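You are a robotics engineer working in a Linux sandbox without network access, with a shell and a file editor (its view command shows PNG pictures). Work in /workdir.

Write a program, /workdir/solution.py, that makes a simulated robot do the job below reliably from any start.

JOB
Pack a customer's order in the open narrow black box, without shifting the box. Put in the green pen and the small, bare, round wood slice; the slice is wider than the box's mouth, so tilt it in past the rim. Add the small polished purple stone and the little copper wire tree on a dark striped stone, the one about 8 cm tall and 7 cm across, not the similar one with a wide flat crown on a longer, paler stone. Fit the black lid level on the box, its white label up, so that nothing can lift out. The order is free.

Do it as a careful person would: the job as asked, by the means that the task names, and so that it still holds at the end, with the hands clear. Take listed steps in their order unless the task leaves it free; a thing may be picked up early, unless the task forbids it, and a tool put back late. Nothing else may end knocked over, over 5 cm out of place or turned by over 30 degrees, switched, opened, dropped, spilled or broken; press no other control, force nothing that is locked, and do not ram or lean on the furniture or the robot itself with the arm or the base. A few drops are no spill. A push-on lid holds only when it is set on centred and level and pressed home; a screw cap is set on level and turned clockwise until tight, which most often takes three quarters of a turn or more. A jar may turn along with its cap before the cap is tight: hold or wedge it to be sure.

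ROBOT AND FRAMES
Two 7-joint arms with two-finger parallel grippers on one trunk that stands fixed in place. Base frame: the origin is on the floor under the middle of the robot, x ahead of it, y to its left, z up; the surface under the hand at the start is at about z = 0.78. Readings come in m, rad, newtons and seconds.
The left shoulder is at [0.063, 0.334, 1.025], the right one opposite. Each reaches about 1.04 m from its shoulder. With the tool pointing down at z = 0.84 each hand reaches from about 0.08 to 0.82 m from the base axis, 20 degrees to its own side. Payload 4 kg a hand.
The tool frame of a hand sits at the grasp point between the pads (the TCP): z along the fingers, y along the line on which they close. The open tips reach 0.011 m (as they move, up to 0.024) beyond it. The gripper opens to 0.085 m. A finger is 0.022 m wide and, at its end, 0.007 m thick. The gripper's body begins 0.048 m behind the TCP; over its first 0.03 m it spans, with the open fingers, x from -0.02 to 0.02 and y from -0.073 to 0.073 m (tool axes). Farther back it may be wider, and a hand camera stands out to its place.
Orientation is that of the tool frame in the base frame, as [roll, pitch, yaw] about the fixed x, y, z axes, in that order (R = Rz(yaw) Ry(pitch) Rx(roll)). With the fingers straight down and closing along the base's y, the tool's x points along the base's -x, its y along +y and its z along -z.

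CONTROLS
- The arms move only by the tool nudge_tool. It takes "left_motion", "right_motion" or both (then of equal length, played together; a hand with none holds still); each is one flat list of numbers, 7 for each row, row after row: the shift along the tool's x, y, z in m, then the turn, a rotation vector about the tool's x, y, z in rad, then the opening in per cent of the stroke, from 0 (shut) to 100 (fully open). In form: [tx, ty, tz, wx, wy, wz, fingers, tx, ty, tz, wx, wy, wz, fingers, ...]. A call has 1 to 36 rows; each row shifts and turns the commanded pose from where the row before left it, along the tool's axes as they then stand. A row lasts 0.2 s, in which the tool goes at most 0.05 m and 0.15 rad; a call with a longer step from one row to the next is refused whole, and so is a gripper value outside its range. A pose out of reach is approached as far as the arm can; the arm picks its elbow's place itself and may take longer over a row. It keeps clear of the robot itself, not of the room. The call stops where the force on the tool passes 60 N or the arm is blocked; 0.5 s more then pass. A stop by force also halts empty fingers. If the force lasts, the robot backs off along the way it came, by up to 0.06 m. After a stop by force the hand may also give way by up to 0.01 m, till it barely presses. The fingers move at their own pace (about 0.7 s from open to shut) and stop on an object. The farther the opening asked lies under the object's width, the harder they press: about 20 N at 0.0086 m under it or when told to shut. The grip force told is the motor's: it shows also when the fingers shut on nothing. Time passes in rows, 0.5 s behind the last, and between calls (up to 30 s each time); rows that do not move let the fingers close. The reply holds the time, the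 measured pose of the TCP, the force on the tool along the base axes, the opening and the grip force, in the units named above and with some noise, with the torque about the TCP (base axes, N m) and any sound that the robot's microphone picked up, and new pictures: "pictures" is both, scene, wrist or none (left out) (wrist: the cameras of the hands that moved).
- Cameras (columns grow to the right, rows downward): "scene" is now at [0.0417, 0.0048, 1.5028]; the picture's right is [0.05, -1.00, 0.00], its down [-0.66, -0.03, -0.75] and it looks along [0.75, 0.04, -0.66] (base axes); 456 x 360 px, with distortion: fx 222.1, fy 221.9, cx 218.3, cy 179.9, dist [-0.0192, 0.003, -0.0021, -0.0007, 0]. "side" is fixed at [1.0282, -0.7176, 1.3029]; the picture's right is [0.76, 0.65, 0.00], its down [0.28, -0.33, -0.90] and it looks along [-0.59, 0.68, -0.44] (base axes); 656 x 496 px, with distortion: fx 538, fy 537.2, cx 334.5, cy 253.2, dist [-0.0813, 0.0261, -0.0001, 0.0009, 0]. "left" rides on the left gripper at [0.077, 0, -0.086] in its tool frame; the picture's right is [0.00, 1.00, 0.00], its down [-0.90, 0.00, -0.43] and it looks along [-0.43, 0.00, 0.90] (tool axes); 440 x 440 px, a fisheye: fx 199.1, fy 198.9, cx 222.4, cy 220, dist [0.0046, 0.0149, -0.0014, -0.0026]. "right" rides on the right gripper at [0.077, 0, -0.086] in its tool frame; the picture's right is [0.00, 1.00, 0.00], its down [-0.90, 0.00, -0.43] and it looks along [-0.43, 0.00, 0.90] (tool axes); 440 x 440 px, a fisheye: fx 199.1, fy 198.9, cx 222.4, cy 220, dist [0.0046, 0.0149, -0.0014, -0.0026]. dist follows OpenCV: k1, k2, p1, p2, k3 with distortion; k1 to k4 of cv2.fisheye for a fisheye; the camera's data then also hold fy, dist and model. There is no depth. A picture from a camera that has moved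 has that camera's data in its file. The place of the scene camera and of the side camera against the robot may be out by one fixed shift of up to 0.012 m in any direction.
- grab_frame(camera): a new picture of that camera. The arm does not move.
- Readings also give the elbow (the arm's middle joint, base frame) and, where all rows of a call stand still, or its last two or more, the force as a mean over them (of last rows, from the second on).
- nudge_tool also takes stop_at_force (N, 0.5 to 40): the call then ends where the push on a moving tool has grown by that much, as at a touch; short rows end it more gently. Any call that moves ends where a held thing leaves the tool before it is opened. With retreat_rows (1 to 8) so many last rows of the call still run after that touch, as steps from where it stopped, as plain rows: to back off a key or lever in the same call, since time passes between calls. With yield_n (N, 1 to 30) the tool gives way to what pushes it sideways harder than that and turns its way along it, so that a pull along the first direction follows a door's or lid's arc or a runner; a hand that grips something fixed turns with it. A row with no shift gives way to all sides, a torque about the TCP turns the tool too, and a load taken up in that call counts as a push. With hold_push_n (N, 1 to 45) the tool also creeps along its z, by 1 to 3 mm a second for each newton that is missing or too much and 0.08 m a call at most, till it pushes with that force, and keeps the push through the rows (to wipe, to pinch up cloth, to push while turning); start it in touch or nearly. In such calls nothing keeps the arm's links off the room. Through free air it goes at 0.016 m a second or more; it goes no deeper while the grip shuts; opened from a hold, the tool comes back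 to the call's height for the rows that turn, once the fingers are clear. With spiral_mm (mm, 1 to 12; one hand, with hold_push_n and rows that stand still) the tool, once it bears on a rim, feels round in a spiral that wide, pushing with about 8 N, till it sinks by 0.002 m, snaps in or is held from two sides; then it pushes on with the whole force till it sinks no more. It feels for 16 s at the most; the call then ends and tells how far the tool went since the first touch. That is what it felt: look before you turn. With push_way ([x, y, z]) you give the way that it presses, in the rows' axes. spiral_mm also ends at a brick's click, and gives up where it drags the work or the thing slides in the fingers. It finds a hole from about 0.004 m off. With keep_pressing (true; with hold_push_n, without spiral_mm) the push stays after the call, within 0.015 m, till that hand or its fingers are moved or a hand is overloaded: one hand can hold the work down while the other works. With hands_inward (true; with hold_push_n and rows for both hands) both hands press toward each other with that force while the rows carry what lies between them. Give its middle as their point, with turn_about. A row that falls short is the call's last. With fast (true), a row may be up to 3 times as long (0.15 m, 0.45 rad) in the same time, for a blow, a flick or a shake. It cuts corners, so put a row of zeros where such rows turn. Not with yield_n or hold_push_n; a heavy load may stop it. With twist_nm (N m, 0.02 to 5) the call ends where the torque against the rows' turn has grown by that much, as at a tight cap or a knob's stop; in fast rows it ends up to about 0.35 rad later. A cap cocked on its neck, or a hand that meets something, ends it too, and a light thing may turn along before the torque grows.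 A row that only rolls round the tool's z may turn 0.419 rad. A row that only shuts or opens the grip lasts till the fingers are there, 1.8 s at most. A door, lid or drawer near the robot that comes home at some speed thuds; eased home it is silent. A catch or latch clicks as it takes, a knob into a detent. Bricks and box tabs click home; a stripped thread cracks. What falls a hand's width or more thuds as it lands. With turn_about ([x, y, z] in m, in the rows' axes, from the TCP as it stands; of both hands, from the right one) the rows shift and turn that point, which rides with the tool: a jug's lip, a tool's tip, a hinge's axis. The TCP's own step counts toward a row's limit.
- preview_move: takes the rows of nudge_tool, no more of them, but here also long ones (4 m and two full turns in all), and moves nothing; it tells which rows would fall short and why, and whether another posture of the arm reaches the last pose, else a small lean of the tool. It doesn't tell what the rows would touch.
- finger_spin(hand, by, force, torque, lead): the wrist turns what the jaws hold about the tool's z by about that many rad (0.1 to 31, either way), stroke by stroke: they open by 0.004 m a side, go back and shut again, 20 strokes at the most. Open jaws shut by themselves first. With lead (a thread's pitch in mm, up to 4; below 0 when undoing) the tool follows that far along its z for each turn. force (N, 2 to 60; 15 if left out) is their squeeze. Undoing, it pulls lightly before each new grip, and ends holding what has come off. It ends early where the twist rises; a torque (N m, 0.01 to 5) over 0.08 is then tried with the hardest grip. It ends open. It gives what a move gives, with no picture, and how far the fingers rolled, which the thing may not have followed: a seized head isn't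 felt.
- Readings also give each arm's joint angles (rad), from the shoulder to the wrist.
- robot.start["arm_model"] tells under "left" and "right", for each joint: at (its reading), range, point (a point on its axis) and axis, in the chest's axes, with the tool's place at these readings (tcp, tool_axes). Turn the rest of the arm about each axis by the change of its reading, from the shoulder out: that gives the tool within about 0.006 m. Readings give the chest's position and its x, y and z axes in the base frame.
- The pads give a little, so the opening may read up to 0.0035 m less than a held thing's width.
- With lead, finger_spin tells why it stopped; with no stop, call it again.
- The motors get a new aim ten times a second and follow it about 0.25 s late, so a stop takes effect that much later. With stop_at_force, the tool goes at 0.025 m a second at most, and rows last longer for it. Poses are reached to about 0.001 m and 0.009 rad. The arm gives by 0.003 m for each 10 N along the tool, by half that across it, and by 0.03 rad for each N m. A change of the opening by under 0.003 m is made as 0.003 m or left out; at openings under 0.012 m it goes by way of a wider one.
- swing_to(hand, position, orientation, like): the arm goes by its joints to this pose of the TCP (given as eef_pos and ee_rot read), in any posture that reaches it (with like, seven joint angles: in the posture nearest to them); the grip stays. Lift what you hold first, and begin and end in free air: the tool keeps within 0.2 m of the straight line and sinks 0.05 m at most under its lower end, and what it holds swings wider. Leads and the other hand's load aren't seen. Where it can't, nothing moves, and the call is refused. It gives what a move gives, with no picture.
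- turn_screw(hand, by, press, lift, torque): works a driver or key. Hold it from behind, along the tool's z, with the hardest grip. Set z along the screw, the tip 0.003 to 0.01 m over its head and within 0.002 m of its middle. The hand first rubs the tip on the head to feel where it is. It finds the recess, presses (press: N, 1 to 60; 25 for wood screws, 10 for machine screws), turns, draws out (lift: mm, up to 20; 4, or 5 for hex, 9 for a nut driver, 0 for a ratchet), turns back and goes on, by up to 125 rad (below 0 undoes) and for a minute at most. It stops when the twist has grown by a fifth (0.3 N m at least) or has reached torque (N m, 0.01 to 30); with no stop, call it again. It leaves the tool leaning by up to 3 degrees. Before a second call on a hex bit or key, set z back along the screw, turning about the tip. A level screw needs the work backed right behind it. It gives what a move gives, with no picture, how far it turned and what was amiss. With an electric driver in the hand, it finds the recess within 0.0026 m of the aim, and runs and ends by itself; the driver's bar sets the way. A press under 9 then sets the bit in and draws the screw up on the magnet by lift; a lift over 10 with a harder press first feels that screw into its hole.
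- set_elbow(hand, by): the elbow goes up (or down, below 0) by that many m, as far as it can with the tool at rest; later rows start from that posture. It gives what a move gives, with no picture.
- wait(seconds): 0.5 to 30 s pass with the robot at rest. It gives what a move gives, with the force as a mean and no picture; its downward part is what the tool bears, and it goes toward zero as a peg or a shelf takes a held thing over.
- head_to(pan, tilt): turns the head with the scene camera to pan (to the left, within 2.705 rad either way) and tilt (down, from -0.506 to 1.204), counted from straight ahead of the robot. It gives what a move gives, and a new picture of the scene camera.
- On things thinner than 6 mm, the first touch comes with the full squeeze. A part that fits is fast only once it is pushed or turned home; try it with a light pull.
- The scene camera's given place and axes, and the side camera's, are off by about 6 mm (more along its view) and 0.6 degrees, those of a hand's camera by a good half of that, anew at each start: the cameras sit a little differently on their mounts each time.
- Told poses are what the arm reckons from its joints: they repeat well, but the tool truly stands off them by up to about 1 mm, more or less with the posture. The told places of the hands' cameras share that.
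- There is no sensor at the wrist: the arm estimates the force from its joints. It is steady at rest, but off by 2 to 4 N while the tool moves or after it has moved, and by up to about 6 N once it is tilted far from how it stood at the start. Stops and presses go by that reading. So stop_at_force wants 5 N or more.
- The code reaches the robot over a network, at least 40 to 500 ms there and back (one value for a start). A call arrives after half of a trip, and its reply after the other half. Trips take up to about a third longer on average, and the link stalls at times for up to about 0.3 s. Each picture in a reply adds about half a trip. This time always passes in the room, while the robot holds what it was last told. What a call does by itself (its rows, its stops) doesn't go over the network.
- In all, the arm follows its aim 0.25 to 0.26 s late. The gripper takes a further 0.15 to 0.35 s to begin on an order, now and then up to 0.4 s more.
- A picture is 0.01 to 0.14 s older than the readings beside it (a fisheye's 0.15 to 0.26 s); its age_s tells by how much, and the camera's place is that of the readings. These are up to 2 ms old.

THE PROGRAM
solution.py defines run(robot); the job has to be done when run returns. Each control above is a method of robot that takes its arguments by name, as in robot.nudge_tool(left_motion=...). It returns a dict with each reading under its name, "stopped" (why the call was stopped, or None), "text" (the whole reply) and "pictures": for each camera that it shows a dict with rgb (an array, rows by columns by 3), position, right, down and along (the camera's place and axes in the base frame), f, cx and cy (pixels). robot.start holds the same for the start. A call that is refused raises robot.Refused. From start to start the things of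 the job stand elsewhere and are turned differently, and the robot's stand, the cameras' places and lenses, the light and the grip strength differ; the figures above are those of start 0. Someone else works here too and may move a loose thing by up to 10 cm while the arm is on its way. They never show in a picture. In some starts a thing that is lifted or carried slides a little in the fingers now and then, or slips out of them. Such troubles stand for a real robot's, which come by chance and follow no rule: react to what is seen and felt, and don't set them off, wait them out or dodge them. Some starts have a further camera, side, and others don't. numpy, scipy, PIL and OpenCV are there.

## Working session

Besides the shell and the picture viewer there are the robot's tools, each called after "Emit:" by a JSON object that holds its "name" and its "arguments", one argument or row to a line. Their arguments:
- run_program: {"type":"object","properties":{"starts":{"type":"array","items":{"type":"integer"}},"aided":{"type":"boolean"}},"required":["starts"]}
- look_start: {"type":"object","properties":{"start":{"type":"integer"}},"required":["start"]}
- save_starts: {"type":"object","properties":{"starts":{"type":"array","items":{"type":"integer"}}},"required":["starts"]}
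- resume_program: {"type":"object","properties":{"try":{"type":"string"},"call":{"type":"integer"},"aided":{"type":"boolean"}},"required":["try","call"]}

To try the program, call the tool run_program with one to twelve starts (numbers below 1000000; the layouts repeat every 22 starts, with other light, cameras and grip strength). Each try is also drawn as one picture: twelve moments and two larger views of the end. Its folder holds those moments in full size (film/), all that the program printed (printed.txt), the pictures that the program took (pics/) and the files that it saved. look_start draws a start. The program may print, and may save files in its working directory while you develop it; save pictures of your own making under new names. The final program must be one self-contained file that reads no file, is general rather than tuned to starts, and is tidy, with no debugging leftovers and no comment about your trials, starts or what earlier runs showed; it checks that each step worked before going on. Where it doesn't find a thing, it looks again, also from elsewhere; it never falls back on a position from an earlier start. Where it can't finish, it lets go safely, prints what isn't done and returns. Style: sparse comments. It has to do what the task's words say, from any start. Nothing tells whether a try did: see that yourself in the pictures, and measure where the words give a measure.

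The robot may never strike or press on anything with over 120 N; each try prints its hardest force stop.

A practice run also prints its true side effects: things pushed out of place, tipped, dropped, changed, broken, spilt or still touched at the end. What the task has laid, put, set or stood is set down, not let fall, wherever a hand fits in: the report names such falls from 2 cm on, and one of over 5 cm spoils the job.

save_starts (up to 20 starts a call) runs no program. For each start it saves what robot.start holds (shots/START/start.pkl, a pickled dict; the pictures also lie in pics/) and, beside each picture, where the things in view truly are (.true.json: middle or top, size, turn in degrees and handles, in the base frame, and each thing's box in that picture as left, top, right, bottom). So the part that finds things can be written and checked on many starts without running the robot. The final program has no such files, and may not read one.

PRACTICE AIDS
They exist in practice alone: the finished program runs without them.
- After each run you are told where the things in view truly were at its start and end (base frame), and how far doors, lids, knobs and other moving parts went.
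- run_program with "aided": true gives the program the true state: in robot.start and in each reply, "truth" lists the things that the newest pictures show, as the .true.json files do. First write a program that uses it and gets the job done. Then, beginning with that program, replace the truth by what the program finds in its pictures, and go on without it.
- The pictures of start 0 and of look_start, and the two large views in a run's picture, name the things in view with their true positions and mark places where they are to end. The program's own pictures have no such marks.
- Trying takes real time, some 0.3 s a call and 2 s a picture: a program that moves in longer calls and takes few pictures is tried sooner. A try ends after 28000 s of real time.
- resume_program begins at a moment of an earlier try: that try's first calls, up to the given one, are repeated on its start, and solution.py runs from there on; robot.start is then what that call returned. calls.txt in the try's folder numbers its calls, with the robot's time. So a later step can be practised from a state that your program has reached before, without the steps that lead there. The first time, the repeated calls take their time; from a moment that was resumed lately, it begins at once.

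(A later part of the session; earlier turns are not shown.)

```bash
cd /workdir && cat build.sh && wc -l src/*.py && cat src/a_geom.py src/b1_view.py
```

```text
#!/bin/bash
cd /workdir/src
P="a_geom.py b1_view.py b2_find.py b3_tree.py b4_locate.py c_plan.py d_move.py e_job.py"
if [ "$1" = final ]; then cat $P > ../solution.py; else cat $P x_dev.py $1 > ../solution.py; fi
python3 -m py_compile ../solution.py
  177 src/a_geom.py
  141 src/b1_view.py
  165 src/b2_find.py
  139 src/b3_tree.py
  130 src/b4_locate.py
  253 src/c_plan.py
  113 src/d_move.py
  333 src/e_job.py
   82 src/x_aided.py
   99 src/x_dev.py
   41 src/x_drop.py
   13 src/x_survey.py
    7 src/x_test.py
 1693 total
"""Packs pen, purple stone, wood slice and wire tree into the black box and fits the lid."""
from collections import namedtuple
from contextlib import suppress
from functools import lru_cache
from itertools import combinations, product

import cv2
import numpy as np
from scipy.ndimage import distance_transform_edt, map_coordinates
from scipy.optimize import least_squares
from scipy.spatial import cKDTree
from scipy.spatial.transform import Rotation

TABLE = 0.78
# Length, width and height. A thing's frame lies under its middle, with x along its length.
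SIZE = {
    "box": (0.162, 0.067, 0.097),
    "lid": (0.170, 0.075, 0.028),
    "pen": (0.142, 0.012, 0.010),
    "stone": (0.028, 0.022, 0.014),
    "slice": (0.068, 0.068, 0.014),
    "tree": (0.073, 0.059, 0.079),
}
INNER = (0.079, 0.0315)
FLOOR = 0.004
RIM = SIZE["box"][2]
LID_TOP = 0.003

SHOULDER = {"left": np.array([0.063, 0.334, 1.025]), "right": np.array([0.063, -0.334, 1.025])}
OUTWARD = {"left": 1, "right": -1}
UPPER_ARM, FOREARM, WRIST = 0.4208, 0.3145, 0.3095
STROKE = 0.0852


# ---------------------------------------------------------------- poses

def turn(x=0.0, y=0.0, z=0.0):
    T = np.eye(4)
    T[:3, :3] = cv2.Rodrigues(np.array([x, y, z], float))[0]
    return T


def shift(x=0.0, y=0.0, z=0.0):
    T = np.eye(4)
    T[:3, 3] = x, y, z
    return T


def on_table(x, y, yaw=0.0):
    return shift(x, y, TABLE) @ turn(z=yaw)


def apply(T, points):
    return np.asarray(points) @ T[:3, :3].T + T[:3, 3]


def inverse(T):
    return np.linalg.inv(T)


def heading(T):
    return np.arctan2(T[1, 0], T[0, 0])


def wrap(angle):
    return (angle + np.pi) % (2 * np.pi) - np.pi


def angle_of(T):
    return np.arccos(np.clip((np.trace(T[:3, :3]) - 1) / 2, -1, 1))


def attitude_of(T):
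    return shift(*-T[:3, 3]) @ T


def upright(T):
    return T[2, 2] > 0.9


def unit(v):
    return v / (np.linalg.norm(v, axis=-1, keepdims=True) + 1e-12)


DOWN = turn(y=np.pi)
HALF_TURN = turn(z=np.pi)
SEATED = shift(z=RIM + LID_TOP - SIZE["lid"][2])


def lean_and_yaw(T):
    axis = np.cross([0, 0, -1], T[:3, 2])
    lean = unit(axis) * np.arctan2(np.linalg.norm(axis), -T[2, 2])
    return lean, heading(turn(*-lean) @ T @ DOWN)


def tool_pose(position, lean, yaw):
    return shift(*position) @ turn(*lean) @ turn(z=yaw) @ DOWN


# ---------------------------------------------------------------- the arm and its hand

def posture(hand, T):
    """With the elbow up: the span from shoulder to wrist, the wrist's bend, that bend's downward part, and its roll."""
    wrist = T[:3, 3] - WRIST * T[:3, 2]
    span = np.linalg.norm(wrist - SHOULDER[hand])
    way = (wrist - SHOULDER[hand]) / span
    d = np.clip(span, 0.2, 0.73)
    along = (d * d + UPPER_ARM ** 2 - FOREARM ** 2) / (2 * d)
    side = unit(np.array([-way[1], way[0], 0.0]))
    forearm = unit((d - along) * way - np.sqrt(UPPER_ARM ** 2 - along ** 2) * np.cross(way, side))
    x, y, z = forearm @ T[:3, :3]
    return span, np.arccos(np.clip(z, -1, 1)), np.cross(side, forearm) @ T[:3, 2], np.arctan2(y, -x) % (2 * np.pi)


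def strain(hand, T):
    """0 for an easy pose, rising toward the arm's limits, infinite beyond them."""
    span, bend, flex, roll = posture(hand, T)
    roll = abs(roll - np.pi)
    if not (0.36 < span < 0.715 and bend < 1.92 and flex > 0.25 and roll < 2.75):
        return np.inf
    excess = (span - 0.66) / 0.055, (0.44 - span) / 0.08, (bend - 1.7) / 0.3, (0.5 - flex) / 0.25, (roll - 2.1) / 0.65
    return sum(max(e, 0.0) ** 2 for e in excess)


def tip_reach(gap):
    return np.sqrt(0.0571 ** 2 - (gap / 2 - 0.005) ** 2) - 0.032


def block(low, high, spacing):
    axes = [np.linspace(a, b, int(np.ceil((b - a) / spacing)) + 1) for a, b in zip(low, high)]
    return np.array(list(product(*axes)))


@lru_cache(maxsize=None)
def hand_points(gap):
    """Points on the outside of the gripper, in the tool frame."""
    y, z = gap / 2, tip_reach(gap)
    knuckle = np.interp(gap, [0, 0.03, 0.064, 0.085], [0.062, 0.066, 0.069, 0.069])
    knuckle_z = np.interp(gap, [0, 0.03, 0.064, 0.085], [-0.063, -0.070, -0.079, -0.087])
    outline = np.array([
        (0.011, y, z), (0.011, y + 0.007, z), (0.011, y + 0.007, z - 0.006), (0.009, y + 0.014, z - 0.007),
        (0.011, y + 0.014, z - 0.038), (0.014, y + 0.029, z - 0.045), (0.016, y + 0.032, z - 0.052),
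        (0.016, knuckle, knuckle_z), (0.016, knuckle - 0.003, knuckle_z - 0.008), (0.022, 0.040, -0.085),
        (0.034, 0.030, -0.100)])
    edge = np.vstack([np.linspace(a, b, int(np.linalg.norm(b - a) / 0.008) + 2) for a, b in zip(outline, outline[1:])])
    parts = [edge * (sx, sy, 1) for sx in (-1, 0, 1) for sy in (-1, 1)]
    parts.append(block((-0.02, -y - 0.01, z - 0.045), (0.02, y + 0.01, z - 0.045), 0.02))
    parts.append(block((-0.058, -0.02, -0.125), (-0.03, 0.02, -0.085), 0.02))
    parts.append(block((0.06, -0.018, -0.12), (0.1, 0.018, -0.082), 0.02))
    parts.append(block((-0.08, -0.045, -0.18), (0.08, 0.045, -0.155), 0.04))
    ring = np.linspace(0, 2 * np.pi, 12, endpoint=False)
    for depth in np.arange(-0.11, -0.36, -0.04):
        parts.append(np.column_stack([0.047 * np.cos(ring), 0.047 * np.sin(ring), np.full(12, depth)]))
    return np.vstack(parts)


@lru_cache(maxsize=None)
def thing_points(name):
    length, width, height = SIZE[name]
    if name == "slice":
        ring = np.linspace(0, 2 * np.pi, 24, endpoint=False)
        return np.array([(length / 2 * np.cos(a), width / 2 * np.sin(a), z) for a in ring for z in (0, height)])
    return block((-length / 2, -width / 2, 0), (length / 2, width / 2, height), 0.02)


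def middle_of(name, pose):
    return apply(pose, (0, 0, SIZE[name][2] / 2))


def distances(name, pose, points):
    half = np.array(SIZE[name]) / 2
    local = apply(inverse(pose), points) - (0, 0, half[2])
    if name in ("slice", "tree"):
        out = np.column_stack([np.hypot(local[:, 0], local[:, 1]) - half[0], abs(local[:, 2]) - half[2]])
    else:
        out = abs(local) - half
    return np.linalg.norm(np.maximum(out, 0), axis=1) + np.minimum(out.max(1), 0)


# ---------------------------------------------------------------- pictures

def blur(image, sigma):
    return cv2.GaussianBlur(image, (0, 0), sigma)


def plane(xs, ys, z):
    x, y = np.meshgrid(xs, ys, indexing="ij")
    return np.stack([x, y, np.full_like(x, z)], -1).astype(np.float32)


class View:
    """A picture from a hand camera. mount holds that camera's shift and turn from its told place."""

    def __init__(self, hand, picture, tool, gap, mount):
        self.hand, self.picture, self.tool, self.gap, self.mount = hand, picture, tool, gap, mount
        self.focal = np.array([picture["f"], picture["fy"]])
        self.centre = np.array([picture["cx"], picture["cy"]])
        self.told = shift(*picture["position"])
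        self.told[:3, :3] = Rotation.from_matrix(np.transpose([picture[k] for k in ("right", "down", "along")])).as_matrix()
        self.rgb = picture["rgb"].astype(np.float32)
        self.maps = {}

    @property
    def pose(self):
        return self.told @ shift(*self.mount[:3]) @ turn(*self.mount[3:])

    def bend(self, angle):
        k, a2 = self.picture["dist"], angle * angle
        return 1 + a2 * (float(k[0]) + a2 * (float(k[1]) + a2 * (float(k[2]) + a2 * float(k[3]))))

    def project(self, points):
        points = np.asarray(points)
        seen = apply(inverse(self.pose).astype(points.dtype), points)
        off_axis = np.hypot(seen[..., 0], seen[..., 1]) + 1e-9
        angle = np.minimum(np.arctan2(off_axis, seen[..., 2]), 1.5)
        return seen[..., :2] * (angle * self.bend(angle) / off_axis)[..., None] * self.focal + self.centre

    def rays(self, pixels):
        flat = (np.asarray(pixels) - self.centre) / self.focal
        radius = np.linalg.norm(flat, axis=-1, keepdims=True) + 1e-9
        angle = radius
        for _ in range(4):
            angle = radius / self.bend(angle)
        return np.concatenate([flat * np.sin(angle) / radius, np.cos(angle)], -1) @ self.pose[:3, :3].T

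    def at_height(self, pixels, z):
        rays, eye = self.rays(pixels), self.pose[:3, 3]
        return eye + rays * (z - eye[2]) / np.minimum(rays[..., 2:], -1e-3)

    def map(self, make):
        if make not in self.maps:
            self.maps[make] = make(self).astype(np.float32)
        return self.maps[make]

    def read(self, make, pixels):
        pixels = np.asarray(pixels, np.float32)
        flat = pixels.reshape(-1, 2)
        padded = np.vstack([flat, np.zeros((-len(flat) % 512, 2), np.float32)]).reshape(-1, 512, 2)
        image = self.map(make)
        values = cv2.remap(image, padded, None, cv2.INTER_LINEAR).reshape(-1, *image.shape[2:])
        return values[:len(flat)].reshape(pixels.shape[:-1] + image.shape[2:])

    def sample(self, make, points):
        """A map's values where the points show, and whether they do."""
        pixels = self.project(points)
        return self.read(make, pixels), self.read(open_view, pixels) > 0.99


def open_view(view):
    """Where the picture shows more than the hand itself."""
    mask = np.zeros(view.rgb.shape[:2], np.uint8)
    cv2.circle(mask, tuple(view.centre.astype(int)), int(1.1 * view.focal[0]), 1, -1)
    mask[[0, -1]] = mask[:, [0, -1]] = 0
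    y, z = view.gap / 2, tip_reach(view.gap)
    for side in (-1, 1):
        parts = [block((-0.012, y, z - 0.04), (0.012, y + 0.013, z), 0.01),
                 np.vstack([block((-0.021, y - 0.004, z - 0.05), (0.021, y + 0.034, z - 0.036), 0.01),
                            block((-0.021, 0.004, -0.1), (0.021, 0.07, -0.09), 0.01)]),
                 block((-0.04, 0, -0.13), (0.04, 0.04, -0.066), 0.01)]
        for part in parts:
            pixels = view.project(apply(view.tool, part * (1, side, 1)))
            cv2.fillConvexPoly(mask, cv2.convexHull(np.int32(pixels.round())), 0)
    return cv2.erode(mask, np.ones((3, 3)))


def colour(view):
    return view.rgb


def grain(view):
    brightness = np.log(view.rgb.sum(2) + 30)
    return np.tanh(12 * (blur(brightness, 0.7) - blur(brightness, 5)))


def table_matches(views, reach):
    """Pixel pairs at which two views show the same spot of the table's grain."""
    pitch, size = 0.001, 44
    xs, ys = np.arange(0.3, 0.8, pitch), np.arange(-0.55, 0.7, pitch)
    table = plane(xs, ys, TABLE)
    flats = []
    for view in views:
        values, shown = view.sample(grain, table)
        near = np.linalg.norm(table - view.pose[:3, 3], axis=-1) < 1.5 * (view.pose[2, 3] - TABLE)
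        flats.append((values, shown & near))
    found = {}
    for i, j in product(range(reach, len(xs) - size - reach, 30), range(reach, len(ys) - size - reach, 30)):
        wide = np.s_[i - reach:i + size + reach, j - reach:j + size + reach]
        showing = [k for k, (_, shown) in enumerate(flats) if shown[wide].all()]
        for a, b in combinations(showing, 2):
            fit = cv2.matchTemplate(flats[b][0][wide], flats[a][0][i:i + size, j:j + size], cv2.TM_CCOEFF_NORMED)
            p, q = np.unravel_index(fit.argmax(), fit.shape)
            if fit[p, q] < 0.55 or not (0 < p < 2 * reach and 0 < q < 2 * reach):
                continue
            slope = np.array([fit[p + 1, q] - fit[p - 1, q], fit[p, q + 1] - fit[p, q - 1]]) / 2
            curve = 2 * fit[p, q] - np.array([fit[p + 1, q] + fit[p - 1, q], fit[p, q + 1] + fit[p, q - 1]])
            if curve.min() > 0.02:
                spot = table[i + size // 2, j + size // 2].astype(float)
                found.setdefault((a, b), []).append((spot, spot + pitch * np.append((p - reach, q - reach) + slope / curve, 0)))
    return [(views[a], views[b], views[a].project(np.array(s)[:, 0]), views[b].project(np.array(s)[:, 1]))
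            for (a, b), s in found.items()]


def calibrate(views, mounts):
    """Finds how each hand camera sits on its mount: all views must agree on the table top."""
    def disagreement(values):
        for mount, part in zip(mounts.values(), values.reshape(-1, 6)):
            mount[:] = part
        gaps = [(a.at_height(p, TABLE) - b.at_height(q, TABLE))[:, :2].ravel() for a, b, p, q in matches]
        return np.concatenate(gaps + [0.1 * values]) / 0.001

    values = np.zeros(6 * len(mounts))
    for reach, scales in ((16, (3.0, 1.0)), (4, (0.4,))):
        matches = table_matches(views, reach)
        for scale in scales:
            values = least_squares(disagreement, values, loss="cauchy", f_scale=scale, x_scale=0.001, max_nfev=15).x
    for view in views:
        view.maps.pop(open_view)
    return disagreement(values)
```

```bash
cd /workdir && cat src/b2_find.py src/b3_tree.py
```

```text
# ---------------------------------------------------------------- finding plain shapes

def ramp(value, low, high):
    return np.clip((value - low) / (high - low), 0, 1)


def ratio(view, over, under):
    smooth = blur(view.rgb, 0.6) + 12
    return np.log(smooth[..., over] / smooth[..., under])


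def green(view):
    return ramp(ratio(view, 1, 0), -0.1, 0.25) * ramp(ratio(view, 1, 2), 0.05, 0.2)


def purple(view):
    return ramp(ratio(view, 2, 1), 0.03, 0.25)


def pale(view):
    cream = np.interp(ratio(view, 1, 2), [0.0, 0.06, 0.45, 0.6], [0, 1, 1, 0])
    return cream * ramp(ratio(view, 0, 1), 0.32, 0.22) * ramp(view.rgb[..., 1], 70, 120)


def black(view):
    return ramp(ratio(view, 0, 1), 0.33, 0.17) * ramp(view.rgb[..., 1], 165, 125)


def bare_table(view):
    return ramp(ratio(view, 0, 1) - ratio(view, 1, 2), -0.02, 0.12)


def oval(a, b, z, count=24):
    angles = np.linspace(0, 2 * np.pi, count, endpoint=False)
    return np.column_stack([a * np.cos(angles), b * np.sin(angles), np.full(count, z)])


def cuboid(name):
    length, width, height = SIZE[name]
    return np.array(list(product((-length / 2, length / 2), (-width / 2, width / 2), (0, height))))


# tint: how much a pixel looks like the thing; height: of its plainest section; corners: of the part that has the tint.
Look = namedtuple("Look", "tint height corners")
LOOKS = {
    "box": Look(black, RIM, cuboid("box")),
    "lid": Look(black, 0.028, cuboid("lid")),
    "pen": Look(green, 0.005, np.vstack([oval(0.0052, 0.0052, x, 12)[:, ::-1] for x in (-0.062, 0.02)]) + (0, 0.001, 0.005)),
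    "stone": Look(purple, 0.007, np.vstack([oval(0.0138 * k, 0.011 * k, z)
                                            for k, z in ((0.6, 0.001), (0.9, 0.004), (1, 0.007), (0.9, 0.01), (0.6, 0.013))])),
    "slice": Look(pale, 0.014, oval(0.032, 0.032, 0.014, 48)),
}


def mosaic(views, make, xs, ys, z):
    """The mean of a map over the views on a level plane, the nearer views counting more, and their weight."""
    points = plane(xs, ys, z)
    total, weight = np.zeros((2, len(xs), len(ys)), np.float32)
    for view in views:
        values, shown = view.sample(make, points)
        distance = np.linalg.norm(points - view.pose[:3, 3], axis=-1)
        share = shown * ramp((view.pose[2, 3] - z) / distance, 0.3, 0.8) ** 2 * (0.25 / distance) ** 2
        total += share * values
        weight += share
    return total / (weight + 1e-3), weight


def bench_edges(views):
    """The front and right edges of the work table, and the joint behind which the stock stands."""
    xs, ys = np.arange(0.2, 0.95, 0.002), np.arange(-0.7, 0.6, 0.002)
    table = mosaic(views, bare_table, xs, ys, TABLE)[0]
    light = mosaic(views, grain, xs, ys, TABLE)[0]
    middle = abs(ys - 0.1) < 0.4

    def step(profile):
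        return np.convolve(profile, np.repeat([1.0, -1.0], 12), "valid").argmax() + 12

    front = step(np.median(table[:, middle], 1))
    back = front + 60 + np.median(light[front + 60:, middle], 1).argmin()
    return xs[front], xs[back], ys[step(np.median(table[front:back], 0))]


def candidates(name, views, area, count=4):
    """Poses within the area (x from, x to, y from, y to) at which the thing's section fits its tint best."""
    tint, height, corners = LOOKS[name]
    pitch = 0.002 if name in ("pen", "stone") else 0.003
    radius = int(np.linalg.norm(corners[:, :2], axis=1).max() / pitch) + 6
    xs, ys = (np.arange(low - radius * pitch, high + radius * pitch, pitch) for low, high in (area[:2], area[2:]))
    values, weight = mosaic(views, tint, xs, ys, TABLE + height)
    yaws = np.radians({"slice": [0], "stone": range(0, 180, 30), "pen": range(0, 360, 6)}.get(name, range(0, 180, 5)))
    scores = []
    for yaw in yaws:
        inside = np.zeros((2 * radius + 1,) * 2, np.float32)
        hull = cv2.convexHull(np.int32((apply(turn(z=yaw), corners)[:, 1::-1] / pitch + radius) * 16))
        cv2.fillConvexPoly(inside, hull, 1, shift=4)
        around = cv2.dilate(inside, cv2.getStructuringElement(cv2.MORPH_ELLIPSE, (9, 9))) - inside
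        scores.append(cv2.matchTemplate(values, inside / inside.sum() - around / around.sum(), cv2.TM_CCORR))
    scores, found = np.array(scores), []
    for _ in range(count):
        k, i, j = np.unravel_index(scores.argmax(), scores.shape)
        if scores[k, i, j] < 0.15:
            break
        found.append(on_table(xs[i + radius], ys[j + radius], yaws[k]))
        scores[:, max(i - 10, 0):i + 11, max(j - 10, 0):j + 11] = 0
    return found


def outline(view, pose, corners):
    """Points along the outline of a convex shape, in its own frame, and the outward directions in the picture."""
    seen = apply(inverse(view.pose) @ pose, corners)
    toward = unit(seen.mean(0))
    right = unit(np.cross([0, 1, 0], toward))
    flat = seen @ np.transpose([right, np.cross(toward, right)]) / np.maximum(seen @ toward, 0.01)[:, None]
    loop = cv2.convexHull(np.float32(flat), returnPoints=False).ravel()
    lengths = np.linalg.norm(flat[np.roll(loop, -1)] - flat[loop], axis=1) * view.focal[0]
    run = np.append(0, np.cumsum(lengths))
    stations = np.arange(1.0, run[-1], 2.5)
    side = np.searchsorted(run, stations) - 1
    along = (corners[np.roll(loop, -1)] - corners[loop])[side]
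    points = corners[loop][side] + along * ((stations - run[side]) / lengths[side])[:, None]
    tangent = unit(view.project(apply(pose, points + 0.01 * along)) - view.project(apply(pose, points)))
    return points, tangent[:, ::-1] * (1, -1)


def edges(view, pose, look, reach):
    """For each point of the outline that is in view: the nearest edge at which the thing's tint ends."""
    points, normals = outline(view, pose, look.corners)
    steps = np.arange(-reach - 2, reach + 2.1, 0.5)
    pixels = view.project(apply(pose, points))[:, None] + normals[:, None] * steps[:, None]
    shown = view.read(open_view, pixels[:, len(steps) // 2]) > 0.99
    tint, rgb = view.read(look.tint, pixels), np.sqrt(view.read(colour, pixels) + 10)
    change = np.linalg.norm(rgb[:, 5:-3] - rgb[:, 3:-5], axis=-1)
    ending = ramp(tint[:, :-8] - tint[:, 8:], 0.1, 0.5)
    best = np.clip((change * ending * (1 - 0.4 * (steps[4:-4] / reach) ** 2)).argmax(1), 1, change.shape[1] - 2)
    rows = np.arange(len(points))
    before, peak, after = (change[rows, best + d] for d in (-1, 0, 1))
    offset = steps[4:-4][best] + 0.5 * np.clip((after - before) / np.maximum(4 * peak - 2 * (before + after), 1e-3), -1, 1)
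    good = shown & (ending[rows, best] > 0.3) & (peak > 0.25)
    found = pixels[:, len(steps) // 2] + normals * offset[:, None]
    return (view, points[good], normals[good], found[good]), shown.sum()


def fit_outline(look, views, place, slack):
    """Finds the move for which place(move, view) puts the thing's outline on its edges; also the share that fits."""
    def misfit(move):
        gaps = [((view.project(apply(place(move, view), points)) - found) * normals).sum(1) + 1000 * move[-1]
                for view, points, normals, found in marks]
        return np.concatenate(gaps + [move[:-1] / slack, 3000 * move[-1:]])

    move = np.zeros(len(slack) + 1)
    for reach in (8, 5, 3, 2):
        marks, shown = zip(*(edges(view, place(move, view), look, reach) for view in views))
        move = least_squares(misfit, move, loss="cauchy", f_scale=reach / 4, x_scale=0.001, max_nfev=12).x
    return move, (abs(misfit(move)[:-len(move)]) < 1.2).sum() / (sum(shown) + 10)


def showing(views, point, count):
    """The views that show a point best: from near, from above and clear of the fingers."""
    def merit(view):
        way = view.pose[:3, 3] - point
        return view.sample(colour, point + oval(0.03, 0.03, 0, 8))[1].mean() * way[2] / np.linalg.norm(way) ** 3

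    return [view for view in sorted(views, key=merit, reverse=True)[:count] if merit(view) > 0]


# ---------------------------------------------------------------- finding the tree

# The striped stone, from a point inside it: its radius in mm for every 20 degrees round and 16 degrees up,
# and its shade for every 6 degrees round and, from 48 degrees up, every 4 degrees down.
BASE_MIDDLE = np.array([-0.004, 0.004, 0.008])
BASE_RADII = """
29 28 30 30 26 24 25 26 27 31 33 31 29 27 27 27 29 32
27 27 28 27 24 23 23 24 25 28 30 29 25 24 26 26 26 27
24 25 26 24 22 21 21 21 23 25 28 27 25 24 26 26 24 24
25 25 24 23 21 20 20 20 22 26 29 31 29 28 29 28 25 24"""
BASE_SHADES = """
899988888998878999999999987789999999898888888888888888888888
889988888888889999999989998878999999998899888888878888888788
788867888878888887777766788887999999999999887888877787888777
667788788789765553223222346887899999999999877887767677777778
778788766677413310011221223477889999999888877787668766776677
453258775233346631111232466435888889988888776687768876543222
211124351256678875211356778764457888888887544566546752222111
312122111477777887644666667777545668877765323665324422555555
222356226666555776556653225777776666555555434666434225778777
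110135568633111344234420001346775667765666653344344346566552
321001257400000111000000000013432347742344322333333223122223
542000001111211222100000000111102224321111224544444322344555
641011100122322222211110001111112332222222235654445544566555"""
# The copper crown as balls: x, y, z and radius.
CROWN = np.array([(-16, -2, 59, 13), (-7, -16, 55, 10), (-2, -2, 61, 15), (11, 3, 66, 14), (22, 7, 67, 12)]) / 1000
# A fallen tree lies about level on any of its sides, its stone toward -x and its crown over the origin.
FALLEN = [shift(-0.062, 0, 0.025) @ turn(y=np.pi / 2) @ turn(z=roll) for roll in np.radians(np.arange(0, 360, 24))]


@lru_cache(maxsize=None)
def base_surface():
    """Points on the tree's stone, with their outward directions and shades."""
    radii = np.array([row.split() for row in BASE_RADII.strip().splitlines()], float) / 1000
    shades = np.array([list(row) for row in BASE_SHADES.split()], float).ravel()
    around, up = (a.ravel() for a in np.meshgrid(np.arange(0.0, 360, 6), np.arange(48.0, -1, -4)))
    radius = map_coordinates(np.column_stack([radii, radii[:, 0]]), [up / 16, around / 20], order=1)
    outward = Rotation.from_euler("yz", np.column_stack([-up, around]), degrees=True).apply([1, 0, 0])
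    return BASE_MIDDLE + outward * radius[:, None], outward, shades


def shade(view):
    return np.log(view.rgb[..., 1] + 20)


def grey(view):
    return ramp(ratio(view, 0, 1), 0.32, 0.16)


def copper(view):
    brightness = np.log(view.rgb.sum(2) + 60)
    roughness = blur(np.sqrt(abs(brightness - blur(brightness, 1.5))), 1.3) ** 2
    return ramp(roughness, 0.015, 0.05) * ramp(blur(ratio(view, 0, 1), 1.0), 0.13, 0.26)


class TreeProbe:
    """The points of the tree that one view shows, for poses near the given one."""

    def __init__(self, view, pose, every=1):
        points, outward, shades = (a[::every] for a in base_surface())
        eye = apply(inverse(pose), view.pose[:3, 3])

        def beside(spots, balls):
            sight, offset = unit(spots - eye)[:, None], balls[:, :3] - spots[:, None]
            return (np.linalg.norm(np.cross(offset, sight), axis=-1) - balls[:, 3]).min(1)

        def shown(spots):
            return view.sample(colour, apply(pose, spots))[1]

        weight = ramp(outward @ unit(eye), 0.1, 0.5) * ramp(beside(points, CROWN), 0, 0.004) * shown(points)
        across = unit(np.cross(eye, [0.01, 0, 1]))
        ring = oval(1, 1, 0, 12)[:, :2] @ [across, np.cross(unit(eye), across)]
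        inner, outer = (np.vstack([ball[:3] + ring * (ball[3] + margin) for ball in CROWN]) for margin in (-0.004, 0.005))
        outer = outer[(beside(outer, CROWN) > 0.004) & (beside(outer, np.array([[*BASE_MIDDLE, 0.034]])) > 0)]
        parts = points[weight > 0], inner[shown(inner)], outer[shown(outer)]
        self.view, self.points, self.cuts = view, np.vstack(parts), np.cumsum([len(p) for p in parts[:2]])
        self.amount = weight.sum() * every
        self.weight = weight[weight > 0] / max(weight.sum(), 1e-6)
        self.shades = shades[weight > 0] - shades[weight > 0] @ self.weight

    def scores(self, poses):
        """How well stripes, grey stone and copper crown fit each pose, from about 0 to 1."""
        points = self.points @ poses[:, :3, :3].transpose(0, 2, 1) + poses[:, None, :3, 3]
        base, inner, outer = np.split(self.view.project(points.astype(np.float32)), self.cuts, axis=1)
        seen = self.view.read(shade, base)
        seen = seen - (seen @ self.weight)[:, None]
        spread = (seen ** 2 @ self.weight + 0.01) * (self.shades ** 2 @ self.weight + 0.5)
        stripes = seen @ (self.shades * self.weight) / np.sqrt(spread)
        crown = sum(share * self.view.read(copper, part).sum(1) / (part.shape[1] + 1)
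                    for share, part in ((1.0, inner), (-0.6, outer)) if part.size)
        return 0.6 * stripes + 0.15 * self.view.read(grey, base) @ self.weight + 0.3 * crown


def tree_scores(probes, poses):
    """poses holds a stack of poses for each probe."""
    shares = [min(probe.amount, 150) for probe in probes]
    return sum(s * p.scores(np.array(T)) for s, p, T in zip(shares, probes, poses) if s > 5) / (sum(shares) + 5)


def fit_tree(views, place, slack):
    """Finds the move for which place(move, view) fits the tree best; also its score."""
    move, score = np.zeros(len(slack)), 0.0
    around = np.array([way for way in product((0, -1, 1), repeat=len(slack)) if np.count_nonzero(way) <= 3])
    for step in (0.003, 0.0015, 0.0007, 0.0003):
        probes = [TreeProbe(view, place(move, view)) for view in views]
        for _ in range(6):
            moves = move + step * around
            scores = tree_scores(probes, [[place(m, view) for m in moves] for view in views])
            scores = scores - 1e-4 * ((moves / slack) ** 2).sum(1)
            move, score = moves[scores.argmax()], scores.max()
            if scores.argmax() == 0:
                break
    return move, score


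def tree_candidates(views, area, rests, count):
    """The likeliest poses of a tree in one of these rests, among places that show something coppery near something grey."""
    xs, ys = (np.arange(low - 0.02, high + 0.02, 0.004) for low, high in (area[:2], area[2:]))
    crown, base = apply(rests[0], [(0, 0, 0.062), (0, 0, 0.018)])
    crowns, bases = (blur(mosaic(views, tint, xs, ys, TABLE + z)[0], 2.5) for tint, z in ((copper, crown[2]), (grey, base[2])))
    yaws = np.radians(np.arange(0, 360, 20 if upright(rests[0]) else 12))
    beside = np.array([np.roll(bases, -np.int32((apply(turn(z=yaw), base)[:2] / 0.004).round()), (0, 1)) for yaw in yaws])
    likely = crowns * (beside.max(0) + 0.1) * np.interp(xs[-1] - xs, [0, 0.15], [0.2, 1])[:, None]
    offsets = np.array([shift(x, y) for x, y in product(np.arange(-0.016, 0.017, 0.004), repeat=2)])
    found = []
    for _ in range(count):
        i, j = np.unravel_index(likely.argmax(), likely.shape)
        if likely[i, j] < 0.06:
            break
        likely[max(i - 7, 0):i + 8, max(j - 7, 0):j + 8] = 0
        near = showing(views, np.array([xs[i], ys[j], TABLE + 0.03]), 4)
        for yaw, rest in product(yaws[beside[:, i, j] >= 0.7 * beside[:, i, j].max()], rests):
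            poses = offsets @ on_table(xs[i], ys[j], yaw) @ rest
            probes = [TreeProbe(view, poses[len(poses) // 2], every=2) for view in near]
            scores = np.atleast_1d(tree_scores(probes, [poses] * len(near)))
            found.append((scores.max(), poses[scores.argmax()]))
    return [pose for _, pose in sorted(found, key=lambda f: -f[0])[:count]]
```

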